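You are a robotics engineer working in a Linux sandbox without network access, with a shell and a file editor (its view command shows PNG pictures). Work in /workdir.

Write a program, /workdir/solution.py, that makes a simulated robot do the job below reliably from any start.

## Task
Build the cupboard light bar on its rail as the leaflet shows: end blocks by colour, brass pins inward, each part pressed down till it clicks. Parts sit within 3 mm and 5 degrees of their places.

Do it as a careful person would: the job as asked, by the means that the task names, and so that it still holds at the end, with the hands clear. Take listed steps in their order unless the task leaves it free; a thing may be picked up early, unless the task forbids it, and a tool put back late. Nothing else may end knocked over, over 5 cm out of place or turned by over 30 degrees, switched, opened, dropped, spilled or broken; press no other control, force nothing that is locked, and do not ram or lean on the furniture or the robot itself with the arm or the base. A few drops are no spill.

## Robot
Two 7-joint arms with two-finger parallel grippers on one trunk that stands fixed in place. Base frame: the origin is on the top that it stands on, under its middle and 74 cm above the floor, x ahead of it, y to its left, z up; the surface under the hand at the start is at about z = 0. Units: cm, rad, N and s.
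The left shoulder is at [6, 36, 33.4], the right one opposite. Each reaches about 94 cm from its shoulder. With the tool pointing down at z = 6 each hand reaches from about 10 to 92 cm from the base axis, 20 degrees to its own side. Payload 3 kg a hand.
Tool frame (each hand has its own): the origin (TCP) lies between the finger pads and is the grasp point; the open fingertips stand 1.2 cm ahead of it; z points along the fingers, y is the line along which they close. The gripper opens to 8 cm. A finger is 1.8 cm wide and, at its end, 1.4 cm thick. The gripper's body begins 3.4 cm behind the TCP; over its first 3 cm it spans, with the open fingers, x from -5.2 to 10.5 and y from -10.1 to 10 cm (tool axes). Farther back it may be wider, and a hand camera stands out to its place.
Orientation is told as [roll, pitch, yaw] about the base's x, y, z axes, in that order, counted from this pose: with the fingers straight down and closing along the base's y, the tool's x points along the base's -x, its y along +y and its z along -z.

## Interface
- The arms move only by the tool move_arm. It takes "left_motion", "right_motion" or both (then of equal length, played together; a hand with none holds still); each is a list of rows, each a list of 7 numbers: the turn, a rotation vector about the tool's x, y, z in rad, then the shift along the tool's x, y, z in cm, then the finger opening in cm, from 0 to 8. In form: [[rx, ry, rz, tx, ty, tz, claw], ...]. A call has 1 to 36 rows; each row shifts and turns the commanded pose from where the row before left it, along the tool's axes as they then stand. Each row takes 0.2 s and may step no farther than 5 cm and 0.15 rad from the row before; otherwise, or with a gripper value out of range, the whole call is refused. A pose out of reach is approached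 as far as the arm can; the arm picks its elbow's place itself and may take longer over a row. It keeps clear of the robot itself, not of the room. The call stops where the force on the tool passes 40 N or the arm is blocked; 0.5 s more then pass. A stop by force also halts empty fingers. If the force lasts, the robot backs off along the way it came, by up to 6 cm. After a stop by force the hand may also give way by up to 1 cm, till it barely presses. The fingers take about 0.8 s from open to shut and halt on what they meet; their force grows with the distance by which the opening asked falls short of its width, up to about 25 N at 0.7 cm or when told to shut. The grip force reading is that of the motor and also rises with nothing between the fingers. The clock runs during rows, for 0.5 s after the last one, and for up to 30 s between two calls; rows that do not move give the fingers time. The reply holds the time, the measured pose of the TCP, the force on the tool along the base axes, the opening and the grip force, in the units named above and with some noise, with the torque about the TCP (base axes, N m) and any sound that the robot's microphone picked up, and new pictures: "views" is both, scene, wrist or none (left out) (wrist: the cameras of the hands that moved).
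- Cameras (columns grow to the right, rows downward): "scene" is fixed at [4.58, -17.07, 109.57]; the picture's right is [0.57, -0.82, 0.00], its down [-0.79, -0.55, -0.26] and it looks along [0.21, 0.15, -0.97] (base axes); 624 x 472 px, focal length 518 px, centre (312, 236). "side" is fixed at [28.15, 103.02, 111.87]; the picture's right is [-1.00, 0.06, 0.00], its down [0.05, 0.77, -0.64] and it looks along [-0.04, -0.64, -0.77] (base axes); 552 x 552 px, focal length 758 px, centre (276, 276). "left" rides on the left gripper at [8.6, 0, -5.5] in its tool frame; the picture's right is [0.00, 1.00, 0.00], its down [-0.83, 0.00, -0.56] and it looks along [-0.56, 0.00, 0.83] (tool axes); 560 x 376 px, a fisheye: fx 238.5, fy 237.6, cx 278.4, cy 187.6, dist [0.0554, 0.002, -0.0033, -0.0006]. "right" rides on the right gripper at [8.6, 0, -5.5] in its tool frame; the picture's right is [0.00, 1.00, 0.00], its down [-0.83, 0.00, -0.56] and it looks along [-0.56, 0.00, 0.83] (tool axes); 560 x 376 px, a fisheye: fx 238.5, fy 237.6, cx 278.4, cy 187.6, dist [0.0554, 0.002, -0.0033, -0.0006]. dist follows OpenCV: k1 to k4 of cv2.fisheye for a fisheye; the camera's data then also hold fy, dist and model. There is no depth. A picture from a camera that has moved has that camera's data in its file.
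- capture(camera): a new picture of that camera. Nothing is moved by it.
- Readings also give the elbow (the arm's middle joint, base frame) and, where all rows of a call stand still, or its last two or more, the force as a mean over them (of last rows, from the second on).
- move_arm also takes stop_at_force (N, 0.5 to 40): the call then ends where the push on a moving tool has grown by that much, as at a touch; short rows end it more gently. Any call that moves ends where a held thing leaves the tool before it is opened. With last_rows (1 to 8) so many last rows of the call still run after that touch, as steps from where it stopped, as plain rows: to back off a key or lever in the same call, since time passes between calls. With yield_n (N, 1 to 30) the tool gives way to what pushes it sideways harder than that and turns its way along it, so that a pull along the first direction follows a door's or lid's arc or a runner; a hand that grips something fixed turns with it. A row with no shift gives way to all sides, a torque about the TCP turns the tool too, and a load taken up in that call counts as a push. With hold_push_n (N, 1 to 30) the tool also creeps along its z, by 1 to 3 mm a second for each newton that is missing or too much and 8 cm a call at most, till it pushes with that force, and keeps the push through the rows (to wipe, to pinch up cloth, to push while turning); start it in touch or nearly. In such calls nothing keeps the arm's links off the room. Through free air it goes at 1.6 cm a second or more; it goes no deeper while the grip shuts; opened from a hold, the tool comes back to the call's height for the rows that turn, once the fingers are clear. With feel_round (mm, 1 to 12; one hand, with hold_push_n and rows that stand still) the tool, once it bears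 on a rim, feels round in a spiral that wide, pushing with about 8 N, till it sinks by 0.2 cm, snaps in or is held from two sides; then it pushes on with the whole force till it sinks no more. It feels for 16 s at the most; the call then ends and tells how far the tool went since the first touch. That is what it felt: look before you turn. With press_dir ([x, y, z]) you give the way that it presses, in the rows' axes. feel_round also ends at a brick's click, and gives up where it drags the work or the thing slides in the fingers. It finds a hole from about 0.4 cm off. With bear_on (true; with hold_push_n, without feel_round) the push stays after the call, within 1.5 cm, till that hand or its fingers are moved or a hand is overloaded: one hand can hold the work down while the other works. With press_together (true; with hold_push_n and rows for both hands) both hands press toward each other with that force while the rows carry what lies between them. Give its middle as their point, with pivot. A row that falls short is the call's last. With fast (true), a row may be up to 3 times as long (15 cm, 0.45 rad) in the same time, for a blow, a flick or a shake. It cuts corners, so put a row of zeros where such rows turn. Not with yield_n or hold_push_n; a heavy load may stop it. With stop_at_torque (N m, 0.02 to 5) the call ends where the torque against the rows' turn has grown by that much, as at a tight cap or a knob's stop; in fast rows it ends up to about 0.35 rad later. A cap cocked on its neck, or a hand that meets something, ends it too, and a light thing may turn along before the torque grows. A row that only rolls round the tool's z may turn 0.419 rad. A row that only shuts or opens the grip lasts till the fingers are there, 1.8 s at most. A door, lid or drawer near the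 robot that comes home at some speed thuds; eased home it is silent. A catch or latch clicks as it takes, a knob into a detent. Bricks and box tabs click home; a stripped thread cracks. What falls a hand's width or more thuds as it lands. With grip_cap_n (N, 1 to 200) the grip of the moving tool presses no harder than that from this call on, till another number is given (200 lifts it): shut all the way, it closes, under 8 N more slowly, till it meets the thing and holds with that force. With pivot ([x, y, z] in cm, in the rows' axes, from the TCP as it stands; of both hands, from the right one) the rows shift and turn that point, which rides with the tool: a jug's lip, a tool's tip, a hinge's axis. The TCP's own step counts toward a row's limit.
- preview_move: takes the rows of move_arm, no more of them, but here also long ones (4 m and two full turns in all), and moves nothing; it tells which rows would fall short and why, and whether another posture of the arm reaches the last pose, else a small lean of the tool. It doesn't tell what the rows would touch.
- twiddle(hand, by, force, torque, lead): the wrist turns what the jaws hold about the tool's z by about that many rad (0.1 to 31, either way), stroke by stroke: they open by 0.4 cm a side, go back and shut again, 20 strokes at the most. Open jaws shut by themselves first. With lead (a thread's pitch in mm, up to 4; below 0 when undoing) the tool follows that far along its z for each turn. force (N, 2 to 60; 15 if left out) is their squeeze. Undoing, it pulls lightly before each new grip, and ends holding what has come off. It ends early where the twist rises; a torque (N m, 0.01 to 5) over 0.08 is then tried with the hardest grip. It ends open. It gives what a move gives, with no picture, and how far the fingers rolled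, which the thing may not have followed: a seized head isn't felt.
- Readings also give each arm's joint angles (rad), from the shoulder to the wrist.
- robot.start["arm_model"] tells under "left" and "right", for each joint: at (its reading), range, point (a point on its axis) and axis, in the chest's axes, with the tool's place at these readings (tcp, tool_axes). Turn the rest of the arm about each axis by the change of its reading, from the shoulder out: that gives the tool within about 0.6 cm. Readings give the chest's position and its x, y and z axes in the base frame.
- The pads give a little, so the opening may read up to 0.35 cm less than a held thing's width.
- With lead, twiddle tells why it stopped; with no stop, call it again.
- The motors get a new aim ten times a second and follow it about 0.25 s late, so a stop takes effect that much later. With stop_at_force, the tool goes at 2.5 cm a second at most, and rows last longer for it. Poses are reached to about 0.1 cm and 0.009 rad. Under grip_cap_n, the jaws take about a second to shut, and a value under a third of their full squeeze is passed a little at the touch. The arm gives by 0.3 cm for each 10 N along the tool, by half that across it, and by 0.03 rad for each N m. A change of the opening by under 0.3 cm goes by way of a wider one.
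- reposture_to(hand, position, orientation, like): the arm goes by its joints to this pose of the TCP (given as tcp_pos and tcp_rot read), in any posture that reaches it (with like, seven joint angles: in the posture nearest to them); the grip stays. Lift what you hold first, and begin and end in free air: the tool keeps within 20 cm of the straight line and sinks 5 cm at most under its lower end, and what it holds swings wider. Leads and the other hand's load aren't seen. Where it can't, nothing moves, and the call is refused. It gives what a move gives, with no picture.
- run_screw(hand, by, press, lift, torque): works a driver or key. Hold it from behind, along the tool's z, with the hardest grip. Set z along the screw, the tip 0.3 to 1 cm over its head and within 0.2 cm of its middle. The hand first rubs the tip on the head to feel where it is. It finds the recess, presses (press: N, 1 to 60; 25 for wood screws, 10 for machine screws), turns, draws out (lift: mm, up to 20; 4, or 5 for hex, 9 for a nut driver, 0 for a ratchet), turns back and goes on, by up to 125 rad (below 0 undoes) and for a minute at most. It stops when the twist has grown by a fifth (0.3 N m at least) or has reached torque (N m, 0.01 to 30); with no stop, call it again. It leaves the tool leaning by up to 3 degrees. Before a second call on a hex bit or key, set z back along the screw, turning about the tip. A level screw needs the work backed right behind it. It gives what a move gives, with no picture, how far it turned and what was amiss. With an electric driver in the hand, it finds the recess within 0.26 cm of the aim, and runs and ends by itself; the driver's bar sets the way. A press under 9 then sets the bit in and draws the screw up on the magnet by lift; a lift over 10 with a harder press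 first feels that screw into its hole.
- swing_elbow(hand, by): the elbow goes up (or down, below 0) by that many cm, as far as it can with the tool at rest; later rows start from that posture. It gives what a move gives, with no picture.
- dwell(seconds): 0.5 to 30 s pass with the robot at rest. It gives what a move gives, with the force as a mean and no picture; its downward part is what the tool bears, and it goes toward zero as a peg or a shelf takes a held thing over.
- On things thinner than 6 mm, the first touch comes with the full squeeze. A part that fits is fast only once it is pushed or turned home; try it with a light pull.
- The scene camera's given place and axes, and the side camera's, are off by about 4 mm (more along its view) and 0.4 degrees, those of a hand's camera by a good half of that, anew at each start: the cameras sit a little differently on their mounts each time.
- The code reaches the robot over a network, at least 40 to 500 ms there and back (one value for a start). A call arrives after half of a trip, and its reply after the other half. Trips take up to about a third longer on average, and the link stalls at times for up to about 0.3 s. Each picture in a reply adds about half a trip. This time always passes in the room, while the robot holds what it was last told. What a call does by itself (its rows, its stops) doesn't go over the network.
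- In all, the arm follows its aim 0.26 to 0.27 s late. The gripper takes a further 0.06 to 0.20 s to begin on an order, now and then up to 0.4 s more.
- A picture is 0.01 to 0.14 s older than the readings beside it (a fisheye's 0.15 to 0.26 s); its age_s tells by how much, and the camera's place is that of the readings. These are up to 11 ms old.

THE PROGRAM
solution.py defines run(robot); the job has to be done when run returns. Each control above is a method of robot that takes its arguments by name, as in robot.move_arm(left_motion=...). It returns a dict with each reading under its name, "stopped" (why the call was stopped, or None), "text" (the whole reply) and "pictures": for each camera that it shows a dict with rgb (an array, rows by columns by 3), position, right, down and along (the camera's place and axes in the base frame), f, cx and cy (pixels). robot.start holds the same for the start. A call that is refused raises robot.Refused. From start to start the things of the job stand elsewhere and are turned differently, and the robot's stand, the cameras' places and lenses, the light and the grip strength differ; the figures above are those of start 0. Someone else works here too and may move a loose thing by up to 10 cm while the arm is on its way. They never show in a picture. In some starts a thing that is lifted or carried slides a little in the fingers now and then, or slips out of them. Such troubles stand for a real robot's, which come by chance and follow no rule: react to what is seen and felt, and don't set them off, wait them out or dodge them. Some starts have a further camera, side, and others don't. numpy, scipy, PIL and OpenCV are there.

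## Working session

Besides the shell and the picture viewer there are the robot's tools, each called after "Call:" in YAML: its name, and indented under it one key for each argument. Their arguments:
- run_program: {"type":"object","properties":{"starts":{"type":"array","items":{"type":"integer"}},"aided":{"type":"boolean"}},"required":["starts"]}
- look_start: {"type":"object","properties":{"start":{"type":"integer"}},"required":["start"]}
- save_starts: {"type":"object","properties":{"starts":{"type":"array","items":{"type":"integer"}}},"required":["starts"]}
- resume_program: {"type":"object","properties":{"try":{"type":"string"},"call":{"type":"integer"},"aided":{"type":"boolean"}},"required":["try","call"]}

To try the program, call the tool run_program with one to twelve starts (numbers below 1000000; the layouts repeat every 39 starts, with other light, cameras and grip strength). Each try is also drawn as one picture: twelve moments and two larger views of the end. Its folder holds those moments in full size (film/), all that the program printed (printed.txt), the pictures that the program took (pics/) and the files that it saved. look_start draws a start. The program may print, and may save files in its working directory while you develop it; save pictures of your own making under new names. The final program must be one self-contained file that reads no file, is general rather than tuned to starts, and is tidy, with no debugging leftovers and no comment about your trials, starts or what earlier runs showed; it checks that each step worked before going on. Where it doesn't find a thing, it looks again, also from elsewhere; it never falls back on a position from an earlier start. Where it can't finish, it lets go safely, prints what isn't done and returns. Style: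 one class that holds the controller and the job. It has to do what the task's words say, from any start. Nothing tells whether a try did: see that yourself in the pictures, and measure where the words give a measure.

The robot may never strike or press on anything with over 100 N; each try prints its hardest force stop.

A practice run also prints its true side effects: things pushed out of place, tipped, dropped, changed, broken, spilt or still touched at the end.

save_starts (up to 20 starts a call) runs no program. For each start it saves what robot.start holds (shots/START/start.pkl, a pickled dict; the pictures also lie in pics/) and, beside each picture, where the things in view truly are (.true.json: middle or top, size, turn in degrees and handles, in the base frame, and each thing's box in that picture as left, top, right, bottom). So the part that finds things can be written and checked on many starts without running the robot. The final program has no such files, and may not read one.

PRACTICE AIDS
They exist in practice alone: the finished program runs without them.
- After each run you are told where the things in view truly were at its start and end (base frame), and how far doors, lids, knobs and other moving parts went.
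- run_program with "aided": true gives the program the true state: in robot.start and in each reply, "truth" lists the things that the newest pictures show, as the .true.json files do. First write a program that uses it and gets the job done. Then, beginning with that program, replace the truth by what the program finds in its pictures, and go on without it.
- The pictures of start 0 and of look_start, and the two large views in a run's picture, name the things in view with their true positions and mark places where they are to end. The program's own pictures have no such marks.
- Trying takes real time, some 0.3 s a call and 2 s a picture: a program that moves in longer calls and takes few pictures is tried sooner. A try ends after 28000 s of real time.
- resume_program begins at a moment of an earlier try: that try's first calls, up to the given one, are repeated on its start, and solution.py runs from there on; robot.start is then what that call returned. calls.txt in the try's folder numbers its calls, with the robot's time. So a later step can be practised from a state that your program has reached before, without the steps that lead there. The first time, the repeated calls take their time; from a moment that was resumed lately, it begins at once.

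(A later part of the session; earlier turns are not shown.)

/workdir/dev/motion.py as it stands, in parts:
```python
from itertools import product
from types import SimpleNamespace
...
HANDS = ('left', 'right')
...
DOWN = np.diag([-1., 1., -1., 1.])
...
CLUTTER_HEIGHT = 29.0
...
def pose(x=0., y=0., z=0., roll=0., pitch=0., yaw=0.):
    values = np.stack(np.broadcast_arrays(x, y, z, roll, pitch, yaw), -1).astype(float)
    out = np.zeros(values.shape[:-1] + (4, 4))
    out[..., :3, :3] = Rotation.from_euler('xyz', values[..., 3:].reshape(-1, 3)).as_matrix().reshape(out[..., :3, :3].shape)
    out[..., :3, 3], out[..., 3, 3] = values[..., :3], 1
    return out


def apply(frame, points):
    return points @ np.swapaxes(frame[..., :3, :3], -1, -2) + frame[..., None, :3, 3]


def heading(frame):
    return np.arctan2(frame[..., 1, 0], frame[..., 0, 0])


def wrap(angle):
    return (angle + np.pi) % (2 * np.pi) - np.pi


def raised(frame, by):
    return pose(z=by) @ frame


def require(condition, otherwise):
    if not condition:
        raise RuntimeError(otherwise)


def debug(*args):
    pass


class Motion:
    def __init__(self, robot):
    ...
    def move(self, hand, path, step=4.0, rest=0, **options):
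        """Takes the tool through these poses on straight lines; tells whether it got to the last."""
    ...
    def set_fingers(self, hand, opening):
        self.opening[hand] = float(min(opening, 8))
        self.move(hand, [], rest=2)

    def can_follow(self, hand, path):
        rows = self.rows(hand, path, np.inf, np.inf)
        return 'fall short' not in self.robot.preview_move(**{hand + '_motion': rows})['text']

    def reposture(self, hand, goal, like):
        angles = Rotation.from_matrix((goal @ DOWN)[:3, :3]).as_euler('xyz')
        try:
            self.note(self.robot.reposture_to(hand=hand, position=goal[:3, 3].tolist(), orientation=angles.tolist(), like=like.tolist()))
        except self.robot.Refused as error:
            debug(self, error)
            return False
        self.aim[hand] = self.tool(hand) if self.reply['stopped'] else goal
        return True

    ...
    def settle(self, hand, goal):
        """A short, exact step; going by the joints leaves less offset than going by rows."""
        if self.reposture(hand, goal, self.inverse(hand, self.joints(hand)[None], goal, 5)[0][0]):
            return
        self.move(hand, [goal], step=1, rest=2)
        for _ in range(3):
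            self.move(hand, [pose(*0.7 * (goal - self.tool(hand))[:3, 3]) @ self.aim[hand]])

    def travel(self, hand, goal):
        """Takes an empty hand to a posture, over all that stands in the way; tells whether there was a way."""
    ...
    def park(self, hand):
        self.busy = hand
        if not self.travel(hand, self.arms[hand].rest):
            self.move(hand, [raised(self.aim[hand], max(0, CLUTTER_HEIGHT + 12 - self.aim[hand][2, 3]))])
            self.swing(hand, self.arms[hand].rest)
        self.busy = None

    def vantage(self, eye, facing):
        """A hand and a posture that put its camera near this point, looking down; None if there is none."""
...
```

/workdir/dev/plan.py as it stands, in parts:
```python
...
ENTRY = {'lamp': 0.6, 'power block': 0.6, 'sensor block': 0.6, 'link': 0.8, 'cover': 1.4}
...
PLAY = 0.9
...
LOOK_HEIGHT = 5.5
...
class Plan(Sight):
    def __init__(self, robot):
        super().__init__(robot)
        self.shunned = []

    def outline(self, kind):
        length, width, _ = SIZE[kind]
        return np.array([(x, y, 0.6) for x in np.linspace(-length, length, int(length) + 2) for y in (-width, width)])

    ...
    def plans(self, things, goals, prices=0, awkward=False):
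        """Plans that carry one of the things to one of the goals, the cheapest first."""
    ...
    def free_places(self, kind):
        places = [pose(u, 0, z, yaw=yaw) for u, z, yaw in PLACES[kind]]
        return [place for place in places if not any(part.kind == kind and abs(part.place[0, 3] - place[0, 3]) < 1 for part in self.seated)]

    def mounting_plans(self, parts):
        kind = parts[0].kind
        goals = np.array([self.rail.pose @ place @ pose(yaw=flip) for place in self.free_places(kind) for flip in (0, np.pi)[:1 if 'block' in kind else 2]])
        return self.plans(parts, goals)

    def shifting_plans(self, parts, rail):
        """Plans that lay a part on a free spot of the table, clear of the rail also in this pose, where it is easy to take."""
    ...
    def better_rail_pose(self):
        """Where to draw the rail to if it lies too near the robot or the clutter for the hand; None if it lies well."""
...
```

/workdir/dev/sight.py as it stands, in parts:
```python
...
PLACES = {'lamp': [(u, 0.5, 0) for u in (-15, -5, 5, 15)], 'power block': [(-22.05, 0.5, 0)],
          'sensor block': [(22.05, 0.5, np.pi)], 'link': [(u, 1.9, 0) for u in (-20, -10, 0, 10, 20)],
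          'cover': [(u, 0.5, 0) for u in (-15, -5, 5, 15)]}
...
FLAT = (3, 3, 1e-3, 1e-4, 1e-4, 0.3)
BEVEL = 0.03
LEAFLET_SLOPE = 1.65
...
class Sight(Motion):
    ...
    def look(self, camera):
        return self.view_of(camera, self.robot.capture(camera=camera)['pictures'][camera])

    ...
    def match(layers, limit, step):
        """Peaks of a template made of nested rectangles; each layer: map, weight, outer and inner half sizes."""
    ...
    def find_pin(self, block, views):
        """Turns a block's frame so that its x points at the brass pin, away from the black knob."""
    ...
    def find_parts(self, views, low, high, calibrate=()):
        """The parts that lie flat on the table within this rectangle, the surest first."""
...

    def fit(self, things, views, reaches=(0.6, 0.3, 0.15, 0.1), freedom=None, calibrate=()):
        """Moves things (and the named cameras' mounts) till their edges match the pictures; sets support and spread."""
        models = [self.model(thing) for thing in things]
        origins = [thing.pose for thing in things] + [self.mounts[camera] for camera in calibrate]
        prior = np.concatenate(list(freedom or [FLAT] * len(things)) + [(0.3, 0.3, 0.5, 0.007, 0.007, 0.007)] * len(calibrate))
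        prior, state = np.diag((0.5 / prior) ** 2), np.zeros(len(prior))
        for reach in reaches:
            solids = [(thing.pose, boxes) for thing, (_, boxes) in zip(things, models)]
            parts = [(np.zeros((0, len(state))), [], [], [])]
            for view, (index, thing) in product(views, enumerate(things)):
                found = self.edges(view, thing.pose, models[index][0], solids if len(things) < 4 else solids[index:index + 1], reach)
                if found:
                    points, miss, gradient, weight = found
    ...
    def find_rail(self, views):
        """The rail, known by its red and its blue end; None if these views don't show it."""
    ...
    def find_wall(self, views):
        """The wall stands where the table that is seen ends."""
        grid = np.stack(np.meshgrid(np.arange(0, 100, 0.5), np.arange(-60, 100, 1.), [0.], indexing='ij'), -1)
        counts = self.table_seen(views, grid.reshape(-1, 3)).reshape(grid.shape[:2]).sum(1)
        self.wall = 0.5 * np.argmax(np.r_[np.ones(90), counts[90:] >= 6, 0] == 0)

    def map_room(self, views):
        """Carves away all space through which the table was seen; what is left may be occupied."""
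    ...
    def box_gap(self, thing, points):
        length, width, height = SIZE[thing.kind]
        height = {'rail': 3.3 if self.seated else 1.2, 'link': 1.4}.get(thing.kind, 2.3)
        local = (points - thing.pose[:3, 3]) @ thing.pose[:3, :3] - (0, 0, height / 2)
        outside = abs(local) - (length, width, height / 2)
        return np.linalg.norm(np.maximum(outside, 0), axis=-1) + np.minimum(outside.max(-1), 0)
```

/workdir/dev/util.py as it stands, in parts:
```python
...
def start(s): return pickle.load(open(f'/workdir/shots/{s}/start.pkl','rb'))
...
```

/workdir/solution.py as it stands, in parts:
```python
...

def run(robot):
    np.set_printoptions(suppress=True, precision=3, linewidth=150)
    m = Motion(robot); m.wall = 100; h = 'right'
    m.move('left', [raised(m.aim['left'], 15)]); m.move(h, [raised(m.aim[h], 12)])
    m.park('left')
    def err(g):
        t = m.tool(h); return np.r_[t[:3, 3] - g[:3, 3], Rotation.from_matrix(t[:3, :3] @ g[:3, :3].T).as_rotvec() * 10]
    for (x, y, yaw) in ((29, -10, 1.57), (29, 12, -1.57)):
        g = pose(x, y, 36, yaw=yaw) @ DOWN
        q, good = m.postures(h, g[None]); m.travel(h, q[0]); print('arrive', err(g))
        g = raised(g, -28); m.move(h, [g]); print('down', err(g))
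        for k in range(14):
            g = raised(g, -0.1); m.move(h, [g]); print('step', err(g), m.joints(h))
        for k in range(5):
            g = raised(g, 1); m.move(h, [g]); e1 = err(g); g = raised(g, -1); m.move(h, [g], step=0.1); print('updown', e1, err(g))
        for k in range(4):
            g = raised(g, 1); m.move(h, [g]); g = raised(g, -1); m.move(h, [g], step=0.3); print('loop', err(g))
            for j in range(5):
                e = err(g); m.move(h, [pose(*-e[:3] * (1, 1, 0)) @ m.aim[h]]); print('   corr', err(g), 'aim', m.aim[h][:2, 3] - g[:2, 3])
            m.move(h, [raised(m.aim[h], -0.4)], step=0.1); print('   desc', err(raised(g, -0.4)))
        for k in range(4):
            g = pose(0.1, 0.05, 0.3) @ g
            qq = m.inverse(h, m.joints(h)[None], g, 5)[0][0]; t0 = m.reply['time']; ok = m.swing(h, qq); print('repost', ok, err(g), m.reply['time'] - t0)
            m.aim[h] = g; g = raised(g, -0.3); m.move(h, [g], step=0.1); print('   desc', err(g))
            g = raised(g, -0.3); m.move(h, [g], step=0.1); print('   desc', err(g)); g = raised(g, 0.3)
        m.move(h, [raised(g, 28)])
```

```bash
cd /workdir/dev; cat > job.py <<'E'
from plan import *
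#--
RAIL_KNOWN = (0.3, 0.3, 1e-3, 1e-4, 1e-4, 0.02)
HELD_FIRMLY = (0.15, 0.1, 0.04, 0.004, 0.006, 0.006)
HELD_ANYHOW = (0.6, 0.1, 0.4, 0.004, 0.2, 0.006)
SETBACKS = 14


class Job(Plan):
    def __init__(self, robot):
        super().__init__(robot)
        self.rail_goal = None
        self.carried = None

    def gaze(self, spots):
        """Pictures from above these spots (x, y, z, facing), by whichever hand gets there."""
        vantages = [vantage for vantage in (self.vantage(spot[:3], spot[3]) for spot in spots) if vantage]
        views = []
        for hand, q in sorted(vantages, key=lambda vantage: vantage[0] != (self.busy or 'left')):
            if self.travel(hand, q):
                self.set_fingers(hand, 8)
                views.append(self.look(hand))
        return views

    def survey(self):
        """Finds the rail, the loose parts and all that stands in the way."""
        for hand in HANDS:
            self.park(hand)
            self.set_fingers(hand, 8)
        views = [self.look(camera) for camera in ('scene',) + HANDS]
        self.find_wall(views)
        rail = self.find_rail(views)
        for x in (15, 35):
            if rail is None:
                views += self.gaze([(x, y, 42, 0) for y in (65, 35, 5, -25)])
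                rail = self.find_rail(views)
        require(rail, 'the rail is not in sight')
        x, y = rail.pose[:2, 3]
        rows = ((-10, 0, (36, 12, -12, -34)), (6, -np.pi / 2, (40, 14)), (6, np.pi / 2, (-14, -38)), (24, np.pi, (34, 0, -32)))
        views += self.gaze([(x + dx, y + dy, CLUTTER_HEIGHT + 7, facing) for dx, facing, column in rows for dy in column])
        self.fit([rail], views, (1.0, 0.6, 0.3), calibrate=('scene',))
        moved = self.rail is None or abs(apply(rail.pose, self.outline('rail')) - apply(self.rail.pose, self.outline('rail'))).max() > 2
        self.rail = rail
        self.find_wall(views)
        parts = self.find_parts(views, (0, y - 55), (self.wall, y + 55), ('scene',) + HANDS)
        self.loose = [part for kind in PLACES for part in [part for part in parts if part.kind == kind][:len(self.free_places(kind))]]
        self.map_room(views)
        if moved:
            self.rail_goal = self.better_rail_pose()
        debug(self, 'survey', views, parts)

    def check_parts(self, view, wanted):
        """Brings the loose parts near the hand up to date; they must all still be where they were."""
        near = [part for part in self.loose + [wanted] * (wanted is self.rail) if np.linalg.norm((part.pose - wanted.pose)[:2, 3]) < 13]
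        before = wanted.pose
        self.fit([wanted], [view], (0.6, 0.3, 0.15, 0.1), [RAIL_KNOWN if wanted is self.rail else FLAT])
        debug(self, 'pre', view, wanted, before)
        require(wanted.support > 0.55 and np.linalg.norm((wanted.pose - before)[:2, 3]) < 1, f'the {wanted.kind} is not where it was')
        self.find_pin(wanted, [view])
        require(abs(wrap(heading(wanted.pose) - heading(before))) < 0.2, f'the {wanted.kind} lies another way round')

    def take(self, plans):
        """Grips a thing by the first of these plans that the arm can follow; returns that plan."""
        for plan in islice(plans, 6):
            hand, thing = plan.hand, plan.thing
            debug(self, 'plan', plan)
            if not self.travel(hand, plan.posture):
                continue
            if self.can_follow(hand, [plan.pick, *plan.route, plan.goal @ plan.grip]):
                break
            debug(self, 'preview fails')
        else:
            raise RuntimeError('there is no way to the next part')
        self.shunned.append((hand, plan.pick))
        self.set_fingers(hand, plan.opening)
        offset = np.linalg.inv(thing.pose) @ plan.pick
        self.check_parts(self.look(hand), thing)
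        pick = thing.pose @ offset
        require(self.move(hand, [raised(pick, 2.6)], step=1, rest=1), 'the hand did not get to the part')
        self.settle(hand, raised(pick, 2.2))
        require(self.move(hand, [raised(pick, 0.2)], step=0.35, stop_at_force=7), 'the fingers met something')
        self.settle(hand, pick)
        plan.held = np.linalg.inv(plan.grip) @ pose(*[0] * 3)
        plan.held = pose(*(np.linalg.inv(self.tool(hand)) @ pick)[:3, 3] * (1, 0, 1)) @ np.linalg.inv(plan.grip)
        self.set_fingers(hand, 0)
        self.carried = plan
        self.check_grip(plan)
        return plan

    def check_grip(self, plan):
        require(-0.45 < self.reply[plan.hand + '_opening'] - plan.width < plan.opening - plan.width - 0.6, f'the {plan.thing.kind} is not in the hand')

    def carry(self, plan):
        arrived = self.move(plan.hand, plan.route[:1], step=1.5) and self.move(plan.hand, plan.route[1:], rest=2)
        self.check_grip(plan)
        require(arrived, f'the {plan.thing.kind} did not get there')

    def release(self, hand):
        self.set_fingers(hand, self.reply[hand + '_opening'] + PLAY)
        self.carried = None
        self.move(hand, [raised(self.aim[hand], LOOK_HEIGHT)], step=1.5)

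    def lay_down(self, plan, goal):
        self.move(plan.hand, [raised(goal, 1.5)], step=1, stop_at_force=6) and self.move(plan.hand, [raised(goal, -0.5)], step=0.2, stop_at_force=3)
        plan.thing.pose = self.tool(plan.hand) @ plan.held
        plan.thing.pose = pose(*plan.thing.pose[:2, 3], yaw=heading(plan.thing.pose))
        self.release(plan.hand)

    def shift(self, plans):
        """Moves a loose part, or the rail, to a better spot on the table."""
        plan = self.take(plans)
        self.carry(plan)
        self.lay_down(plan, plan.goal @ plan.grip)
        self.shunned.pop()

    def measure(self, plan):
        """Finds the rail and the part in the hand in one picture, so that the camera's own errors cancel."""
        hand, part = plan.hand, plan.thing
        view, tool, mount, rail = self.look(hand), self.tool(hand), self.mounts[hand], self.rail.pose
        part.pose = tool @ plan.held
        self.fit([self.rail, part], [view], (0.8, 0.4, 0.2, 0.1), [RAIL_KNOWN, HELD_ANYHOW], (hand,), 0.3)
        slid = np.linalg.inv(tool @ plan.held) @ part.pose
        debug(self, 'loose', plan, slid, mount)
        if abs(slid[2, 3]) < 0.15 and abs(slid[2, 0]) < 0.05:
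            part.pose, self.mounts[hand] = tool @ plan.held @ pose(*slid[:2, 3]), mount
            self.fit([self.rail, part], [view], (0.2, 0.1, 0.1), [RAIL_KNOWN, HELD_FIRMLY], (hand,), 0.3)
        debug(self, 'measure', plan, view, rail, mount)
        self.mounts[hand] = mount
        if self.rail.support < 0.45:
            self.rail.pose = rail
            raise RuntimeError('the rail is not where it was')
        require(part.support > 0.5 and abs(slid[2, 0]) < 0.25, f'the {part.kind} has slid in the fingers')
        return np.linalg.inv(tool) @ part.pose

    def press_home(self, plan, place):
        """Lines the part up by sight and presses it down; tells whether it clicked into its seat."""
        hand, entry = plan.hand, ENTRY[plan.thing.kind] + 0.2
        self.clicked = False
        for attempt in range(8):
            held = self.measure(plan)
            seat = self.rail.pose @ place @ np.linalg.inv(held)
            height = self.tool(hand)[2, 3] - seat[2, 3]
            self.settle(hand, raised(seat, max(height, entry)))
            if height > entry + 0.4:
                free = self.move(hand, [raised(seat, entry)], step=0.3, stop_at_force=4)
                debug(self, 'lower', plan, seat, free)
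                self.move(hand, [] if free else [raised(self.aim[hand], 0.3)], rest=1)
                continue
            debug(self, 'before', plan, seat, None)
            for force in (12, 25):
                self.move(hand, [raised(seat, -1.2)], step=0.1, stop_at_force=force)
                height = self.tool(hand)[2, 3] - seat[2, 3]
                debug(self, 'press', plan, seat, force)
                if self.clicked and height < 0.25:
                    return True
                if height > entry - 0.3:
                    break
            self.check_grip(plan)
            self.move(hand, [raised(seat, entry)], step=0.3, rest=2)
        return False

    def mount(self, plans):
        plan = self.take(plans)
        part = plan.thing
        place = np.linalg.inv(self.rail.pose) @ plan.goal
        self.carry(plan)
        require(self.press_home(plan, place), f'the {part.kind} does not click in')
        part.place = pose(*np.round(place[:3, 3], 2), yaw=np.pi * (place[0, 0] < 0))
        self.loose = [other for other in self.loose if other is not part]
        self.seated.append(part)
        self.shunned.pop()
        self.release(plan.hand)
        debug(self, 'seated', plan)

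    def make_room(self):
        """Draws the rail to where the hand can work on it, after clearing its way."""
        goal = SimpleNamespace(kind='rail', pose=self.rail_goal)
        for part in self.loose:
            if self.box_gap(goal, apply(part.pose, self.outline(part.kind))).min() < 1.4:
                return self.shift(self.shifting_plans([part], goal))
        self.shift(self.plans([self.rail], goal.pose[None], awkward=True))
        self.rail_goal = None
        self.survey()

    def next_step(self, kind):
        """Mounts one part of this kind, or first moves one that lies awkwardly to a better spot."""
        parts = [part for part in self.loose if part.kind == kind]
        require(parts, f'no {kind} is in sight')
        direct = self.mounting_plans(parts)
        best = next(direct, None)
        if best is None or best.cost > 12 and not hasattr(best.thing, 'shifted'):
            shifts = self.shifting_plans([best.thing] if best else parts, self.rail)
            other = next(shifts, None)
            require(best or other, f'there is no way to take the {kind}')
            if best is None or other and other.cost < best.cost:
                other.thing.shifted = True
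                return self.shift(chain([other], shifts))
        self.mount(chain([best], direct))

    def let_go(self):
        """Puts what the hand holds back where it came from and gets the hand clear."""
        plan, hand = self.carried, self.busy
        if plan and self.reply[hand + '_opening'] > 0.5:
            nearest = np.linalg.norm((plan.route - self.tool(hand))[:, :2], axis=(1, 2)).argmin()
            self.move(hand, [raised(self.aim[hand], plan.route[nearest, 2, 3] - self.aim[hand][2, 3])], step=1)
            self.move(hand, plan.route[nearest::-1])
            self.lay_down(plan, raised(self.aim[hand], plan.pick[2, 3] - self.aim[hand][2, 3]))
        elif hand and self.aim[hand][2, 3] < 7:
            self.move(hand, [raised(self.aim[hand], LOOK_HEIGHT)], step=1.5)
        self.carried = None

    def missing(self):
        return [kind for kind in PLACES for _ in self.free_places(kind)]

    def run(self):
        for _ in range(SETBACKS):
            try:
                self.survey()
                for _ in range(60):
                    if not self.missing():
                        break
                    self.make_room() if self.rail_goal is not None else self.next_step(self.missing()[0])
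                break
            except (RuntimeError, self.robot.Refused) as trouble:
                print(f'Setback: {trouble}.')
                debug(self, 'setback')
                self.let_go()
        for hand in HANDS:
            self.park(hand)
        print('Not mounted: ' + ', '.join(self.missing()) if self.missing() else 'The light bar is built.')
E
python - <<'E'
s=open('sight.py').read()
s=s.replace("freedom=None, calibrate=()):","freedom=None, calibrate=(), doubt=1.0):").replace("[(0.3, 0.3, 0.5, 0.007, 0.007, 0.007)] * len(calibrate)","[doubt * np.array(MOUNT)] * len(calibrate)")
s=s.replace("BEVEL = 0.03","MOUNT = (0.3, 0.3, 0.4, 0.006, 0.006, 0.006)\nBEVEL = 0.03")
open('sight.py','w').write(s)
s=open('motion.py').read()
s=s.replace("from itertools import product","from itertools import chain, islice, product")
open('motion.py','w').write(s)
s=open('job.py').read()
s=s.replace("        plan.held = np.linalg.inv(plan.grip) @ pose(*[0] * 3)\n","")
open('job.py','w').write(s)
E
cat > dbg.py <<'E'


import pickle as _pk, time as _time
np.set_printoptions(suppress=True, precision=2, linewidth=200)
_N = [0]
def _rv(T): return np.degrees(Rotation.from_matrix(T[:3, :3]).as_rotvec())
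def _keep(m, name, views, **more):
    _N[0] += 1
    out = [dict(cam=v.camera, frame=v.frame, read=v.read, pic=dict(v.pic, rgb=cv2.imencode('.png', v.pic['rgb'])[1])) for v in views]
    state = {k: getattr(m, k) for k in ('rail', 'loose', 'seated', 'mounts', 'wall', 'table_hues')}
    _pk.dump(dict(start={k: v for k, v in m.robot.start.items() if k != 'pictures'}, views=out, state=state, **more), open(f'{_N[0]:03d}_{name}.pkl', 'wb'))
    return _N[0]
_view_of = LightBar.view_of
def _vo(self, camera, picture):
    v = _view_of(self, camera, picture); v.pic = picture
    v.read = {k: x for k, x in self.reply.items() if k not in ('pictures', 'text')}
    return v
LightBar.view_of = _vo
def debug(m, what, *a):
    t = m.reply['time']
    if isinstance(what, dict):
        if what.get('stopped') and 'as much as was asked' not in what['stopped'] or 'out of reach' in what['text'] or what.get('heard') not in (None, 'snap'):
            print(f'  {t:.0f} REPLY', [l[:200] for l in what['text'].split('\n') if not l.startswith(('left_', 'right_', 'chest', 'time', 'head', 'truth'))])
    elif what == 'survey':
        print(f'{t:.0f} survey #{_keep(m, "survey", a[0])} views {len(a[0])} found {len(a[1])} kept {len(m.loose)} seated {len(m.seated)} wall {m.wall} rail', m.rail.pose[:2, 3], '%.1f' % np.degrees(heading(m.rail.pose)), 'sup %.2f' % m.rail.support, 'goal', m.rail_goal is not None, 'cpu %.0f' % _time.process_time())
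    elif what == 'plan':
        p = a[0]; g = np.linalg.inv(p.thing.pose) @ p.pick @ DOWN
        print(f'{t:.0f} plan', p.thing.kind, p.thing.pose[:2, 3].round(1), '->', p.goal[:3, 3].round(1), p.hand, 'cost %.1f' % p.cost, 'grip', g[:3, 3].round(1), Rotation.from_matrix(g[:3, :3]).as_euler('xyz').round(2), 'q', p.posture.round(1))
    elif what == 'pre':
        v, w, before = a; D = np.linalg.inv(before) @ w.pose
        print(f'  pre #{_keep(m, "pre", [v], thing=w, before=before)} sup %.2f' % w.support, D[:2, 3], '%.1f' % _rv(D)[2])
    elif what == 'loose':
        m._slid = a[1]
    elif what == 'measure':
        p, v, rail, mount = a; D = np.linalg.inv(rail) @ m.rail.pose; H = np.linalg.inv(m.tool(p.hand) @ p.held) @ p.thing.pose; M = np.linalg.inv(mount) @ m.mounts[p.hand]
        print(f'  meas #{_keep(m, "meas", [v], thing=p.thing, held=p.held, mount=mount, rail0=rail)} rail %.2f' % m.rail.support, D[:2, 3], '%.2f su %.2f' % (_rv(D)[2], m.rail.spread[0]), '| part %.2f' % p.thing.support, H[:3, 3], _rv(H)[1:].round(1), 'loose', m._slid[[0, 2], 3], '%.1f' % _rv(m._slid)[1], '| mount', M[:3, 3], _rv(M))
    elif what in ('lower', 'before', 'press'):
        p, seat, x = a; T = m.tool(p.hand); e = (T - seat)[:3, 3] @ m.rail.pose[:3, :3]
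        if what != 'lower' or not x: print(f'  {what}', x, e, 'CLICK' * m.clicked, m.reply[p.hand + '_force'])
    elif what == 'seated':
        print(f'  {t:.0f} SEATED', a[0].thing.kind, len(m.seated))
    elif what == 'setback':
        print(f'  {t:.0f} at', m.busy, m.busy and (m.tool(m.busy)[:3, 3], m.reply[m.busy + '_opening']))
    else:
        print(f'  {t:.0f}', str(what)[:300])
E
cat > build.py <<'E'
"""Merges the mixins into one class; with 'final', strips the debug hooks."""
import re,sys
final='final' in sys.argv
heads,inits,bodies=[],[],[]
for name in ('motion','sight','plan','job'):
    s=open(f'/workdir/dev/{name}.py').read().split('#--\n')[-1]
    head,body=re.split(r'^class .*:\n',s,flags=re.M)
    m=re.match(r'    def __init__\(self, robot\):\n((?:        .*\n)+)\n',body)
    inits.append(m.group(1).replace('        super().__init__(robot)\n','')); bodies.append(body[m.end():].rstrip()+'\n'); heads.append(head)
consts,funcs=[],[]
for h in heads:
    i=h.find('\ndef '); consts.append((h if i<0 else h[:i]).strip()); funcs+=[h[i:].strip()] if i>=0 else []
titles=['Arms','Sight','Planning','The job']
out='\n\n'.join(consts)+'\n\n\n'+'\n\n\n'.join(funcs)+'\n\n\nclass LightBar:\n    """Builds the cupboard light bar on its rail."""\n\n    def __init__(self, robot):\n'+''.join(inits)+''.join(f'\n    # {t}\n\n{b}' for t,b in zip(titles,bodies))
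out=out.replace('def debug(*args):\n    pass\n\n\n','')
if final: out=re.sub(r'^ *debug\(.*\n','',out,flags=re.M).replace('Refused as error:','Refused:')
else: out+=open('/workdir/dev/dbg.py').read()
out+='\n\ndef run(robot):\n    LightBar(robot).run()\n'
if not final:
    for extra in [a for a in sys.argv[1:] if a.endswith('.py')]: out+=open(extra).read()
open('/workdir/solution.py','w').write(out); compile(out,'s','exec'); print(len(out.split('\n')),'lines')
E
python build.py
```

```text
1158 lines
```

Call:
run_program:
  starts: [4,21]

```text
start 4: the program ran to its end; ended at 1932 s after 1055 calls; force stops 0; side effects: none; picture: runs/011_start4/film.png
truly, at the start (base frame, cm): light rail middle [28.4, 8.5, 0.6], turned -91.0 degrees; lamp module middle [19.0, 18.5, 1.1], turned 123.0 degrees; lamp module middle [35.1, 15.6, 1.1], turned -89.0 degrees; lamp module middle [38.5, 1.2, 1.1], turned -154.0 degrees; lamp module middle [19.7, -4.7, 1.1], turned 119.0 degrees; power block middle [43.3, 34.2, 1.1], turned 165.0 degrees; sensor block middle [37.2, -24.5, 1.1], turned -129.0 degrees; link piece middle [49.8, 28.4, 0.7], turned 121.0 degrees; link piece middle [23.9, 38.2, 0.7], turned -154.0 degrees; link piece middle [35.9, -5.4, 0.7], turned -164.0 degrees; link piece middle [28.4, -20.7, 0.7], turned 103.0 degrees; link piece middle [35.2, 32.7, 0.7], turned -130.0 degrees; opal cover middle [42.2, 25.2, 1.2], turned -107.0 degrees; opal cover middle [41.2, 11.2, 1.2], turned -116.0 degrees; opal cover middle [44.0, -14.0, 1.2], turned 51.0 degrees; opal cover middle [35.4, -15.4, 1.2], turned -96.0 degrees
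truly, at the end (base frame, cm): light rail middle [28.3, 8.2, 0.6], turned -91.0 degrees; lamp module middle [28.4, 13.2, 1.6], turned 90.0 degrees; lamp module middle [28.5, 23.2, 1.6], turned -91.0 degrees; lamp module middle [28.3, 3.2, 1.6], turned -91.0 degrees; lamp module middle [28.2, -6.8, 1.6], turned 89.0 degrees; power block middle [28.6, 30.3, 1.6], turned -91.0 degrees; sensor block middle [28.1, -13.9, 1.6], turned -91.0 degrees; link piece middle [28.3, 8.2, 2.6], turned 89.0 degrees; link piece middle [23.9, 38.2, 0.7], turned -154.0 degrees; link piece middle [28.2, -1.8, 2.6], turned -90.0 degrees; link piece middle [28.1, -11.8, 2.6], turned 89.0 degrees; link piece middle [28.4, 18.2, 2.6], turned -91.0 degrees; opal cover middle [42.2, 25.2, 1.2], turned -107.0 degrees; opal cover middle [41.2, 11.2, 1.2], turned -116.0 degrees; opal cover middle [44.0, -14.0, 1.2], turned 51.0 degrees; opal cover middle [35.4, -15.4, 1.2], turned -96.0 degrees
 5 seated 10 wall 75.0 rail [28.36  8.2 ] -90.6 sup 0.84 goal False cpu 138
Setback: there is no way to take the link.
  755 at left (array([42.37,  8.19, 33.81]), 7.97)
863 survey #46 views 18 found 5 kept 5 seated 10 wall 75.0 rail [28.35  8.2 ] -90.6 sup 0.84 goal False cpu 173
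Setback: there is no way to take the link.
  863 at left (array([42.36,  8.22, 33.78]), 7.97)
971 survey #47 views 18 found 5 kept 5 seated 10 wall 75.0 rail [28.37  8.19] -90.6 sup 0.84 goal False cpu 207
Setback: there is no way to take the link.
  971 at left (array([42.46,  8.17, 33.72]), 7.97)
1077 survey #48 views 18 found 5 kept 5 seated 10 wall 75.0 rail [28.35  8.2 ] -90.6 sup 0.83 goal False cpu 242
Setback: there is no way to take the link.
  1077 at left (array([42.41,  8.18, 33.75]), 7.97)
1185 survey #49 views 18 found 5 kept 5 seated 10 wall 75.0 rail [28.37  8.2 ] -90.6 sup 0.83 goal False cpu 278
Setback: there is no way to take the link.
  1185 at left (array([42.43,  8.21, 33.77]), 7.97)
1293 survey #50 views 18 found 5 kept 5 seated 10 wall 75.0 rail [28.36  8.2 ] -90.6 sup 0.83 goal False cpu 308
Setback: there is no way to take the link.
  1293 at left (array([42.41,  8.16, 33.77]), 7.97)
1396 survey #51 views 18 found 5 kept 5 seated 10 wall 75.0 rail [28.36  8.2 ] -90.6 sup 0.83 goal False cpu 338
Setback: there is no way to take the link.
  1396 at left (array([42.43,  8.21, 33.76]), 7.97)
1498 survey #52 views 18 found 5 kept 5 seated 10 wall 75.0 rail [28.36  8.2 ] -90.6 sup 0.84 goal False cpu 368
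Setback: there is no way to take the link.
  1498 at left (array([42.4 ,  8.21, 33.84]), 7.97)
1600 survey #53 views 18 found 5 kept 5 seated 10 wall 75.0 rail [28.37  8.2 ] -90.6 sup 0.84 goal False cpu 394
Setback: there is no way to take the link.
  1600 at left (array([42.39,  8.16, 33.78]), 7.97)
1698 survey #54 views 18 found 5 kept 5 seated 10 wall 75.0 rail [28.35  8.19] -90.6 sup 0.84 goal False cpu 421
Setback: there is no way to take the link.
  1698 at left (array([42.45,  8.18, 33.85]), 7.97)
1797 survey #55 views 18 found 5 kept 5 seated 10 wall 75.0 rail [28.36  8.2 ] -90.6 sup 0.84 goal False cpu 447
Setback: there is no way to take the link.
  1797 at left (array([42.36,  8.19, 33.8 ]), 7.97)
1897 survey #56 views 18 found 5 kept 5 seated 10 wall 75.0 rail [28.36  8.2 ] -90.6 sup 0.83 goal False cpu 485
Setback: there is no way to take the link.
  1897 at left (array([42.35,  8.18, 33.76]), 7.97)
Not mounted: link, cover, cover, cover, cover

start 21: the program ran to its end; ended at 1675 s after 934 calls; force stops 0; side effects: none; picture: runs/011_start21/film.png
truly, at the start (base frame, cm): light rail middle [28.5, 5.5, 0.6], turned -90.0 degrees; lamp module middle [14.2, 7.7, 1.1], turned 59.0 degrees; lamp module middle [36.4, 22.4, 1.1], turned -87.0 degrees; lamp module middle [35.1, 1.4, 1.1], turned -98.0 degrees; lamp module middle [34.8, -16.7, 1.1], turned -87.0 degrees; power block middle [34.9, 32.8, 1.1], turned 18.0 degrees; sensor block middle [37.7, -25.6, 1.1], turned -18.0 degrees; link piece middle [52.2, 36.0, 0.7], turned -155.0 degrees; link piece middle [42.7, 32.9, 0.7], turned 167.0 degrees; link piece middle [44.8, -21.0, 0.7], turned -34.0 degrees; link piece middle [39.8, -19.5, 0.7], turned -19.0 degrees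; link piece middle [40.6, 39.9, 0.7], turned 132.0 degrees; opal cover middle [46.6, 23.1, 1.2], turned -107.0 degrees; opal cover middle [44.8, 13.8, 1.2], turned -124.0 degrees; opal cover middle [42.4, 1.1, 1.2], turned -115.0 degrees; opal cover middle [42.8, -8.8, 1.2], turned 48.0 degrees
truly, at the end (base frame, cm): light rail middle [28.6, 5.2, 0.6], turned -90.0 degrees; lamp module middle [28.6, 0.2, 1.6], turned -90.0 degrees; lamp module middle [28.7, 10.2, 1.6], turned -90.0 degrees; lamp module middle [28.7, 20.2, 1.6], turned -90.0 degrees; lamp module middle [28.5, -9.8, 1.6], turned -90.0 degrees; power block middle [28.7, 27.3, 1.6], turned -90.0 degrees; sensor block middle [28.5, -16.9, 1.6], turned -91.0 degrees; link piece middle [28.7, 25.2, 2.6], turned 89.0 degrees; link piece middle [28.6, 5.2, 2.6], turned 90.0 degrees; link piece middle [28.6, -4.8, 2.6], turned -90.0 degrees; link piece middle [28.5, -14.8, 2.6], turned -91.0 degrees; link piece middle [28.7, 15.2, 2.6], turned 89.0 degrees; opal cover middle [28.7, 20.2, 1.7], turned -91.0 degrees; opal cover middle [28.7, 10.2, 1.7], turned -90.0 degrees; opal cover middle [28.6, 0.2, 1.7], turned -90.0 degrees; opal cover middle [28.5, -9.8, 1.7], turned 90.0 degrees
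 [28.5 20.3  0.5] left cost 3.7 grip [0.  0.  2.2] [0. 0. 0.] q [ 1.9  0.3 -1.2  2.8  1.   0.4  1.3]
  1488 no route [[38.  21.1  7.6]
 [38.1 21.3  7.7]] 3.5
1488 plan cover [38.1 21.3] -> [28.5 20.3  0.5] left cost 3.9 grip [0.  0.  2.2] [0.   0.   3.14] q [-1.1  0.5  1.3  2.8 -1.2  0.6 -0.3]
  1492 preview fails
1492 plan cover [38.1 21.3] -> [28.5 20.3  0.5] left cost 3.9 grip [0.  0.  2.2] [0.   0.   3.14] q [ 2.   0.5 -1.3  2.8  1.2  0.6 -2. ]
  1492 no route [[38.2 21.3  7.6]
 [38.1 21.3  7.7]] 3.5
1492 plan cover [38.1 21.3] -> [28.5 20.3  0.5] left cost 4.1 grip [0.  0.  2.4] [ 0.   -0.2   3.14] q [ 0.9  0.1 -0.3  2.8  1.   0.2 -2. ]
  pre #81 sup 0.93 [-0.03  0.03] -0.0
  meas #82 rail 0.86 [0.01 0.1 ] -0.19 su 0.10 | part 0.95 [-0.75  0.02 -0.33] [1.8 0.4] loose [-0.75 -0.33] 1.8 | mount [ 0.01 -0.1   0.12] [-0.13 -0.06 -0.01]
  meas #83 rail 0.77 [-0.04  0.01] 0.04 su 0.09 | part 0.94 [-0.71  0.03 -0.35] [2.3 0.4] loose [-0.71 -0.35] 2.3 | mount [ 0.02 -0.07  0.09] [-0.1  -0.01  0.04]
  before None [-0.    0.06  1.6 ]  [-0.5, 0.5, -1.6]
  press 12 [ 0.01 -0.02  0.36]  [-1.7, -0.7, 3.0]
  press 25 [-0.11 -0.02  0.06]  [-1.8, -0.2, 4.6]
  meas #84 rail 0.68 [-0.14  0.07] -0.30 su 0.10 | part 0.81 [-0.55  0.03 -0.26] [-2.7  0.8] loose [-0.55 -0.26] -2.7 | mount [ 0.01 -0.05  0.11] [-0.01 -0.13 -0.03]
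  before None [ 0.01 -0.02  1.72]  [0.2, 0.0, 0.6]
  press 12 [0.02 0.01 0.49]  [1.6, 0.1, 1.7]
  press 25 [ 0.07 -0.01  0.15]  [-0.7, -0.9, 2.6]
  meas #85 rail 0.89 [0.14 0.02] 0.07 su 0.08 | part 0.37 [ 0.03 -0.05 -0.06] [ 0.1 -0. ] loose [0.   0.11] 0.8 | mount [-0.02 -0.09  0.13] [-0.12  0.02  0.02]
Setback: the cover has slid in the fingers.
  1543 at left (array([28.78, 21.01,  4.58]), 3.54)
1618 survey #86 views 14 found 2 kept 1 seated 14 wall 75.0 rail [28.72  5.3 ] -90.4 sup 0.79 goal False cpu 300
1618 plan cover [38.3 20.9] -> [28.8 20.3  0.5] right cost 2.6 grip [-0.   0.   2.2] [-0.  0.  0.] q [ 1.1  0.7 -0.   1.8  0.   0.7 -0.5]
  pre #87 sup 0.87 [0.09 0.03] -0.3
  meas #88 rail 0.88 [-0.07 -0.09] -0.07 su 0.08 | part 0.63 [ 0.01  0.   -0.07] [-0.  -0.1] loose [-0.   -0.13] 0.5 | mount [-0.   -0.03  0.07] [-0.08  0.02  0.  ]
  meas #89 rail 0.80 [ 0.01 -0.01] 0.01 su 0.08 | part 0.66 [-0.01 -0.01 -0.04] [-0.  -0.1] loose [-0.01 -0.05] -0.2 | mount [ 0.   -0.02  0.05] [0.04 0.05 0.02]
  before None [ 0.02 -0.01  1.65]  [0.2, -0.2, -0.6]
  press 12 [ 0.02 -0.02 -0.01] CLICK [-0.1, 0.7, 0.1]
  1670 SEATED cover 15
The light bar is built.
```

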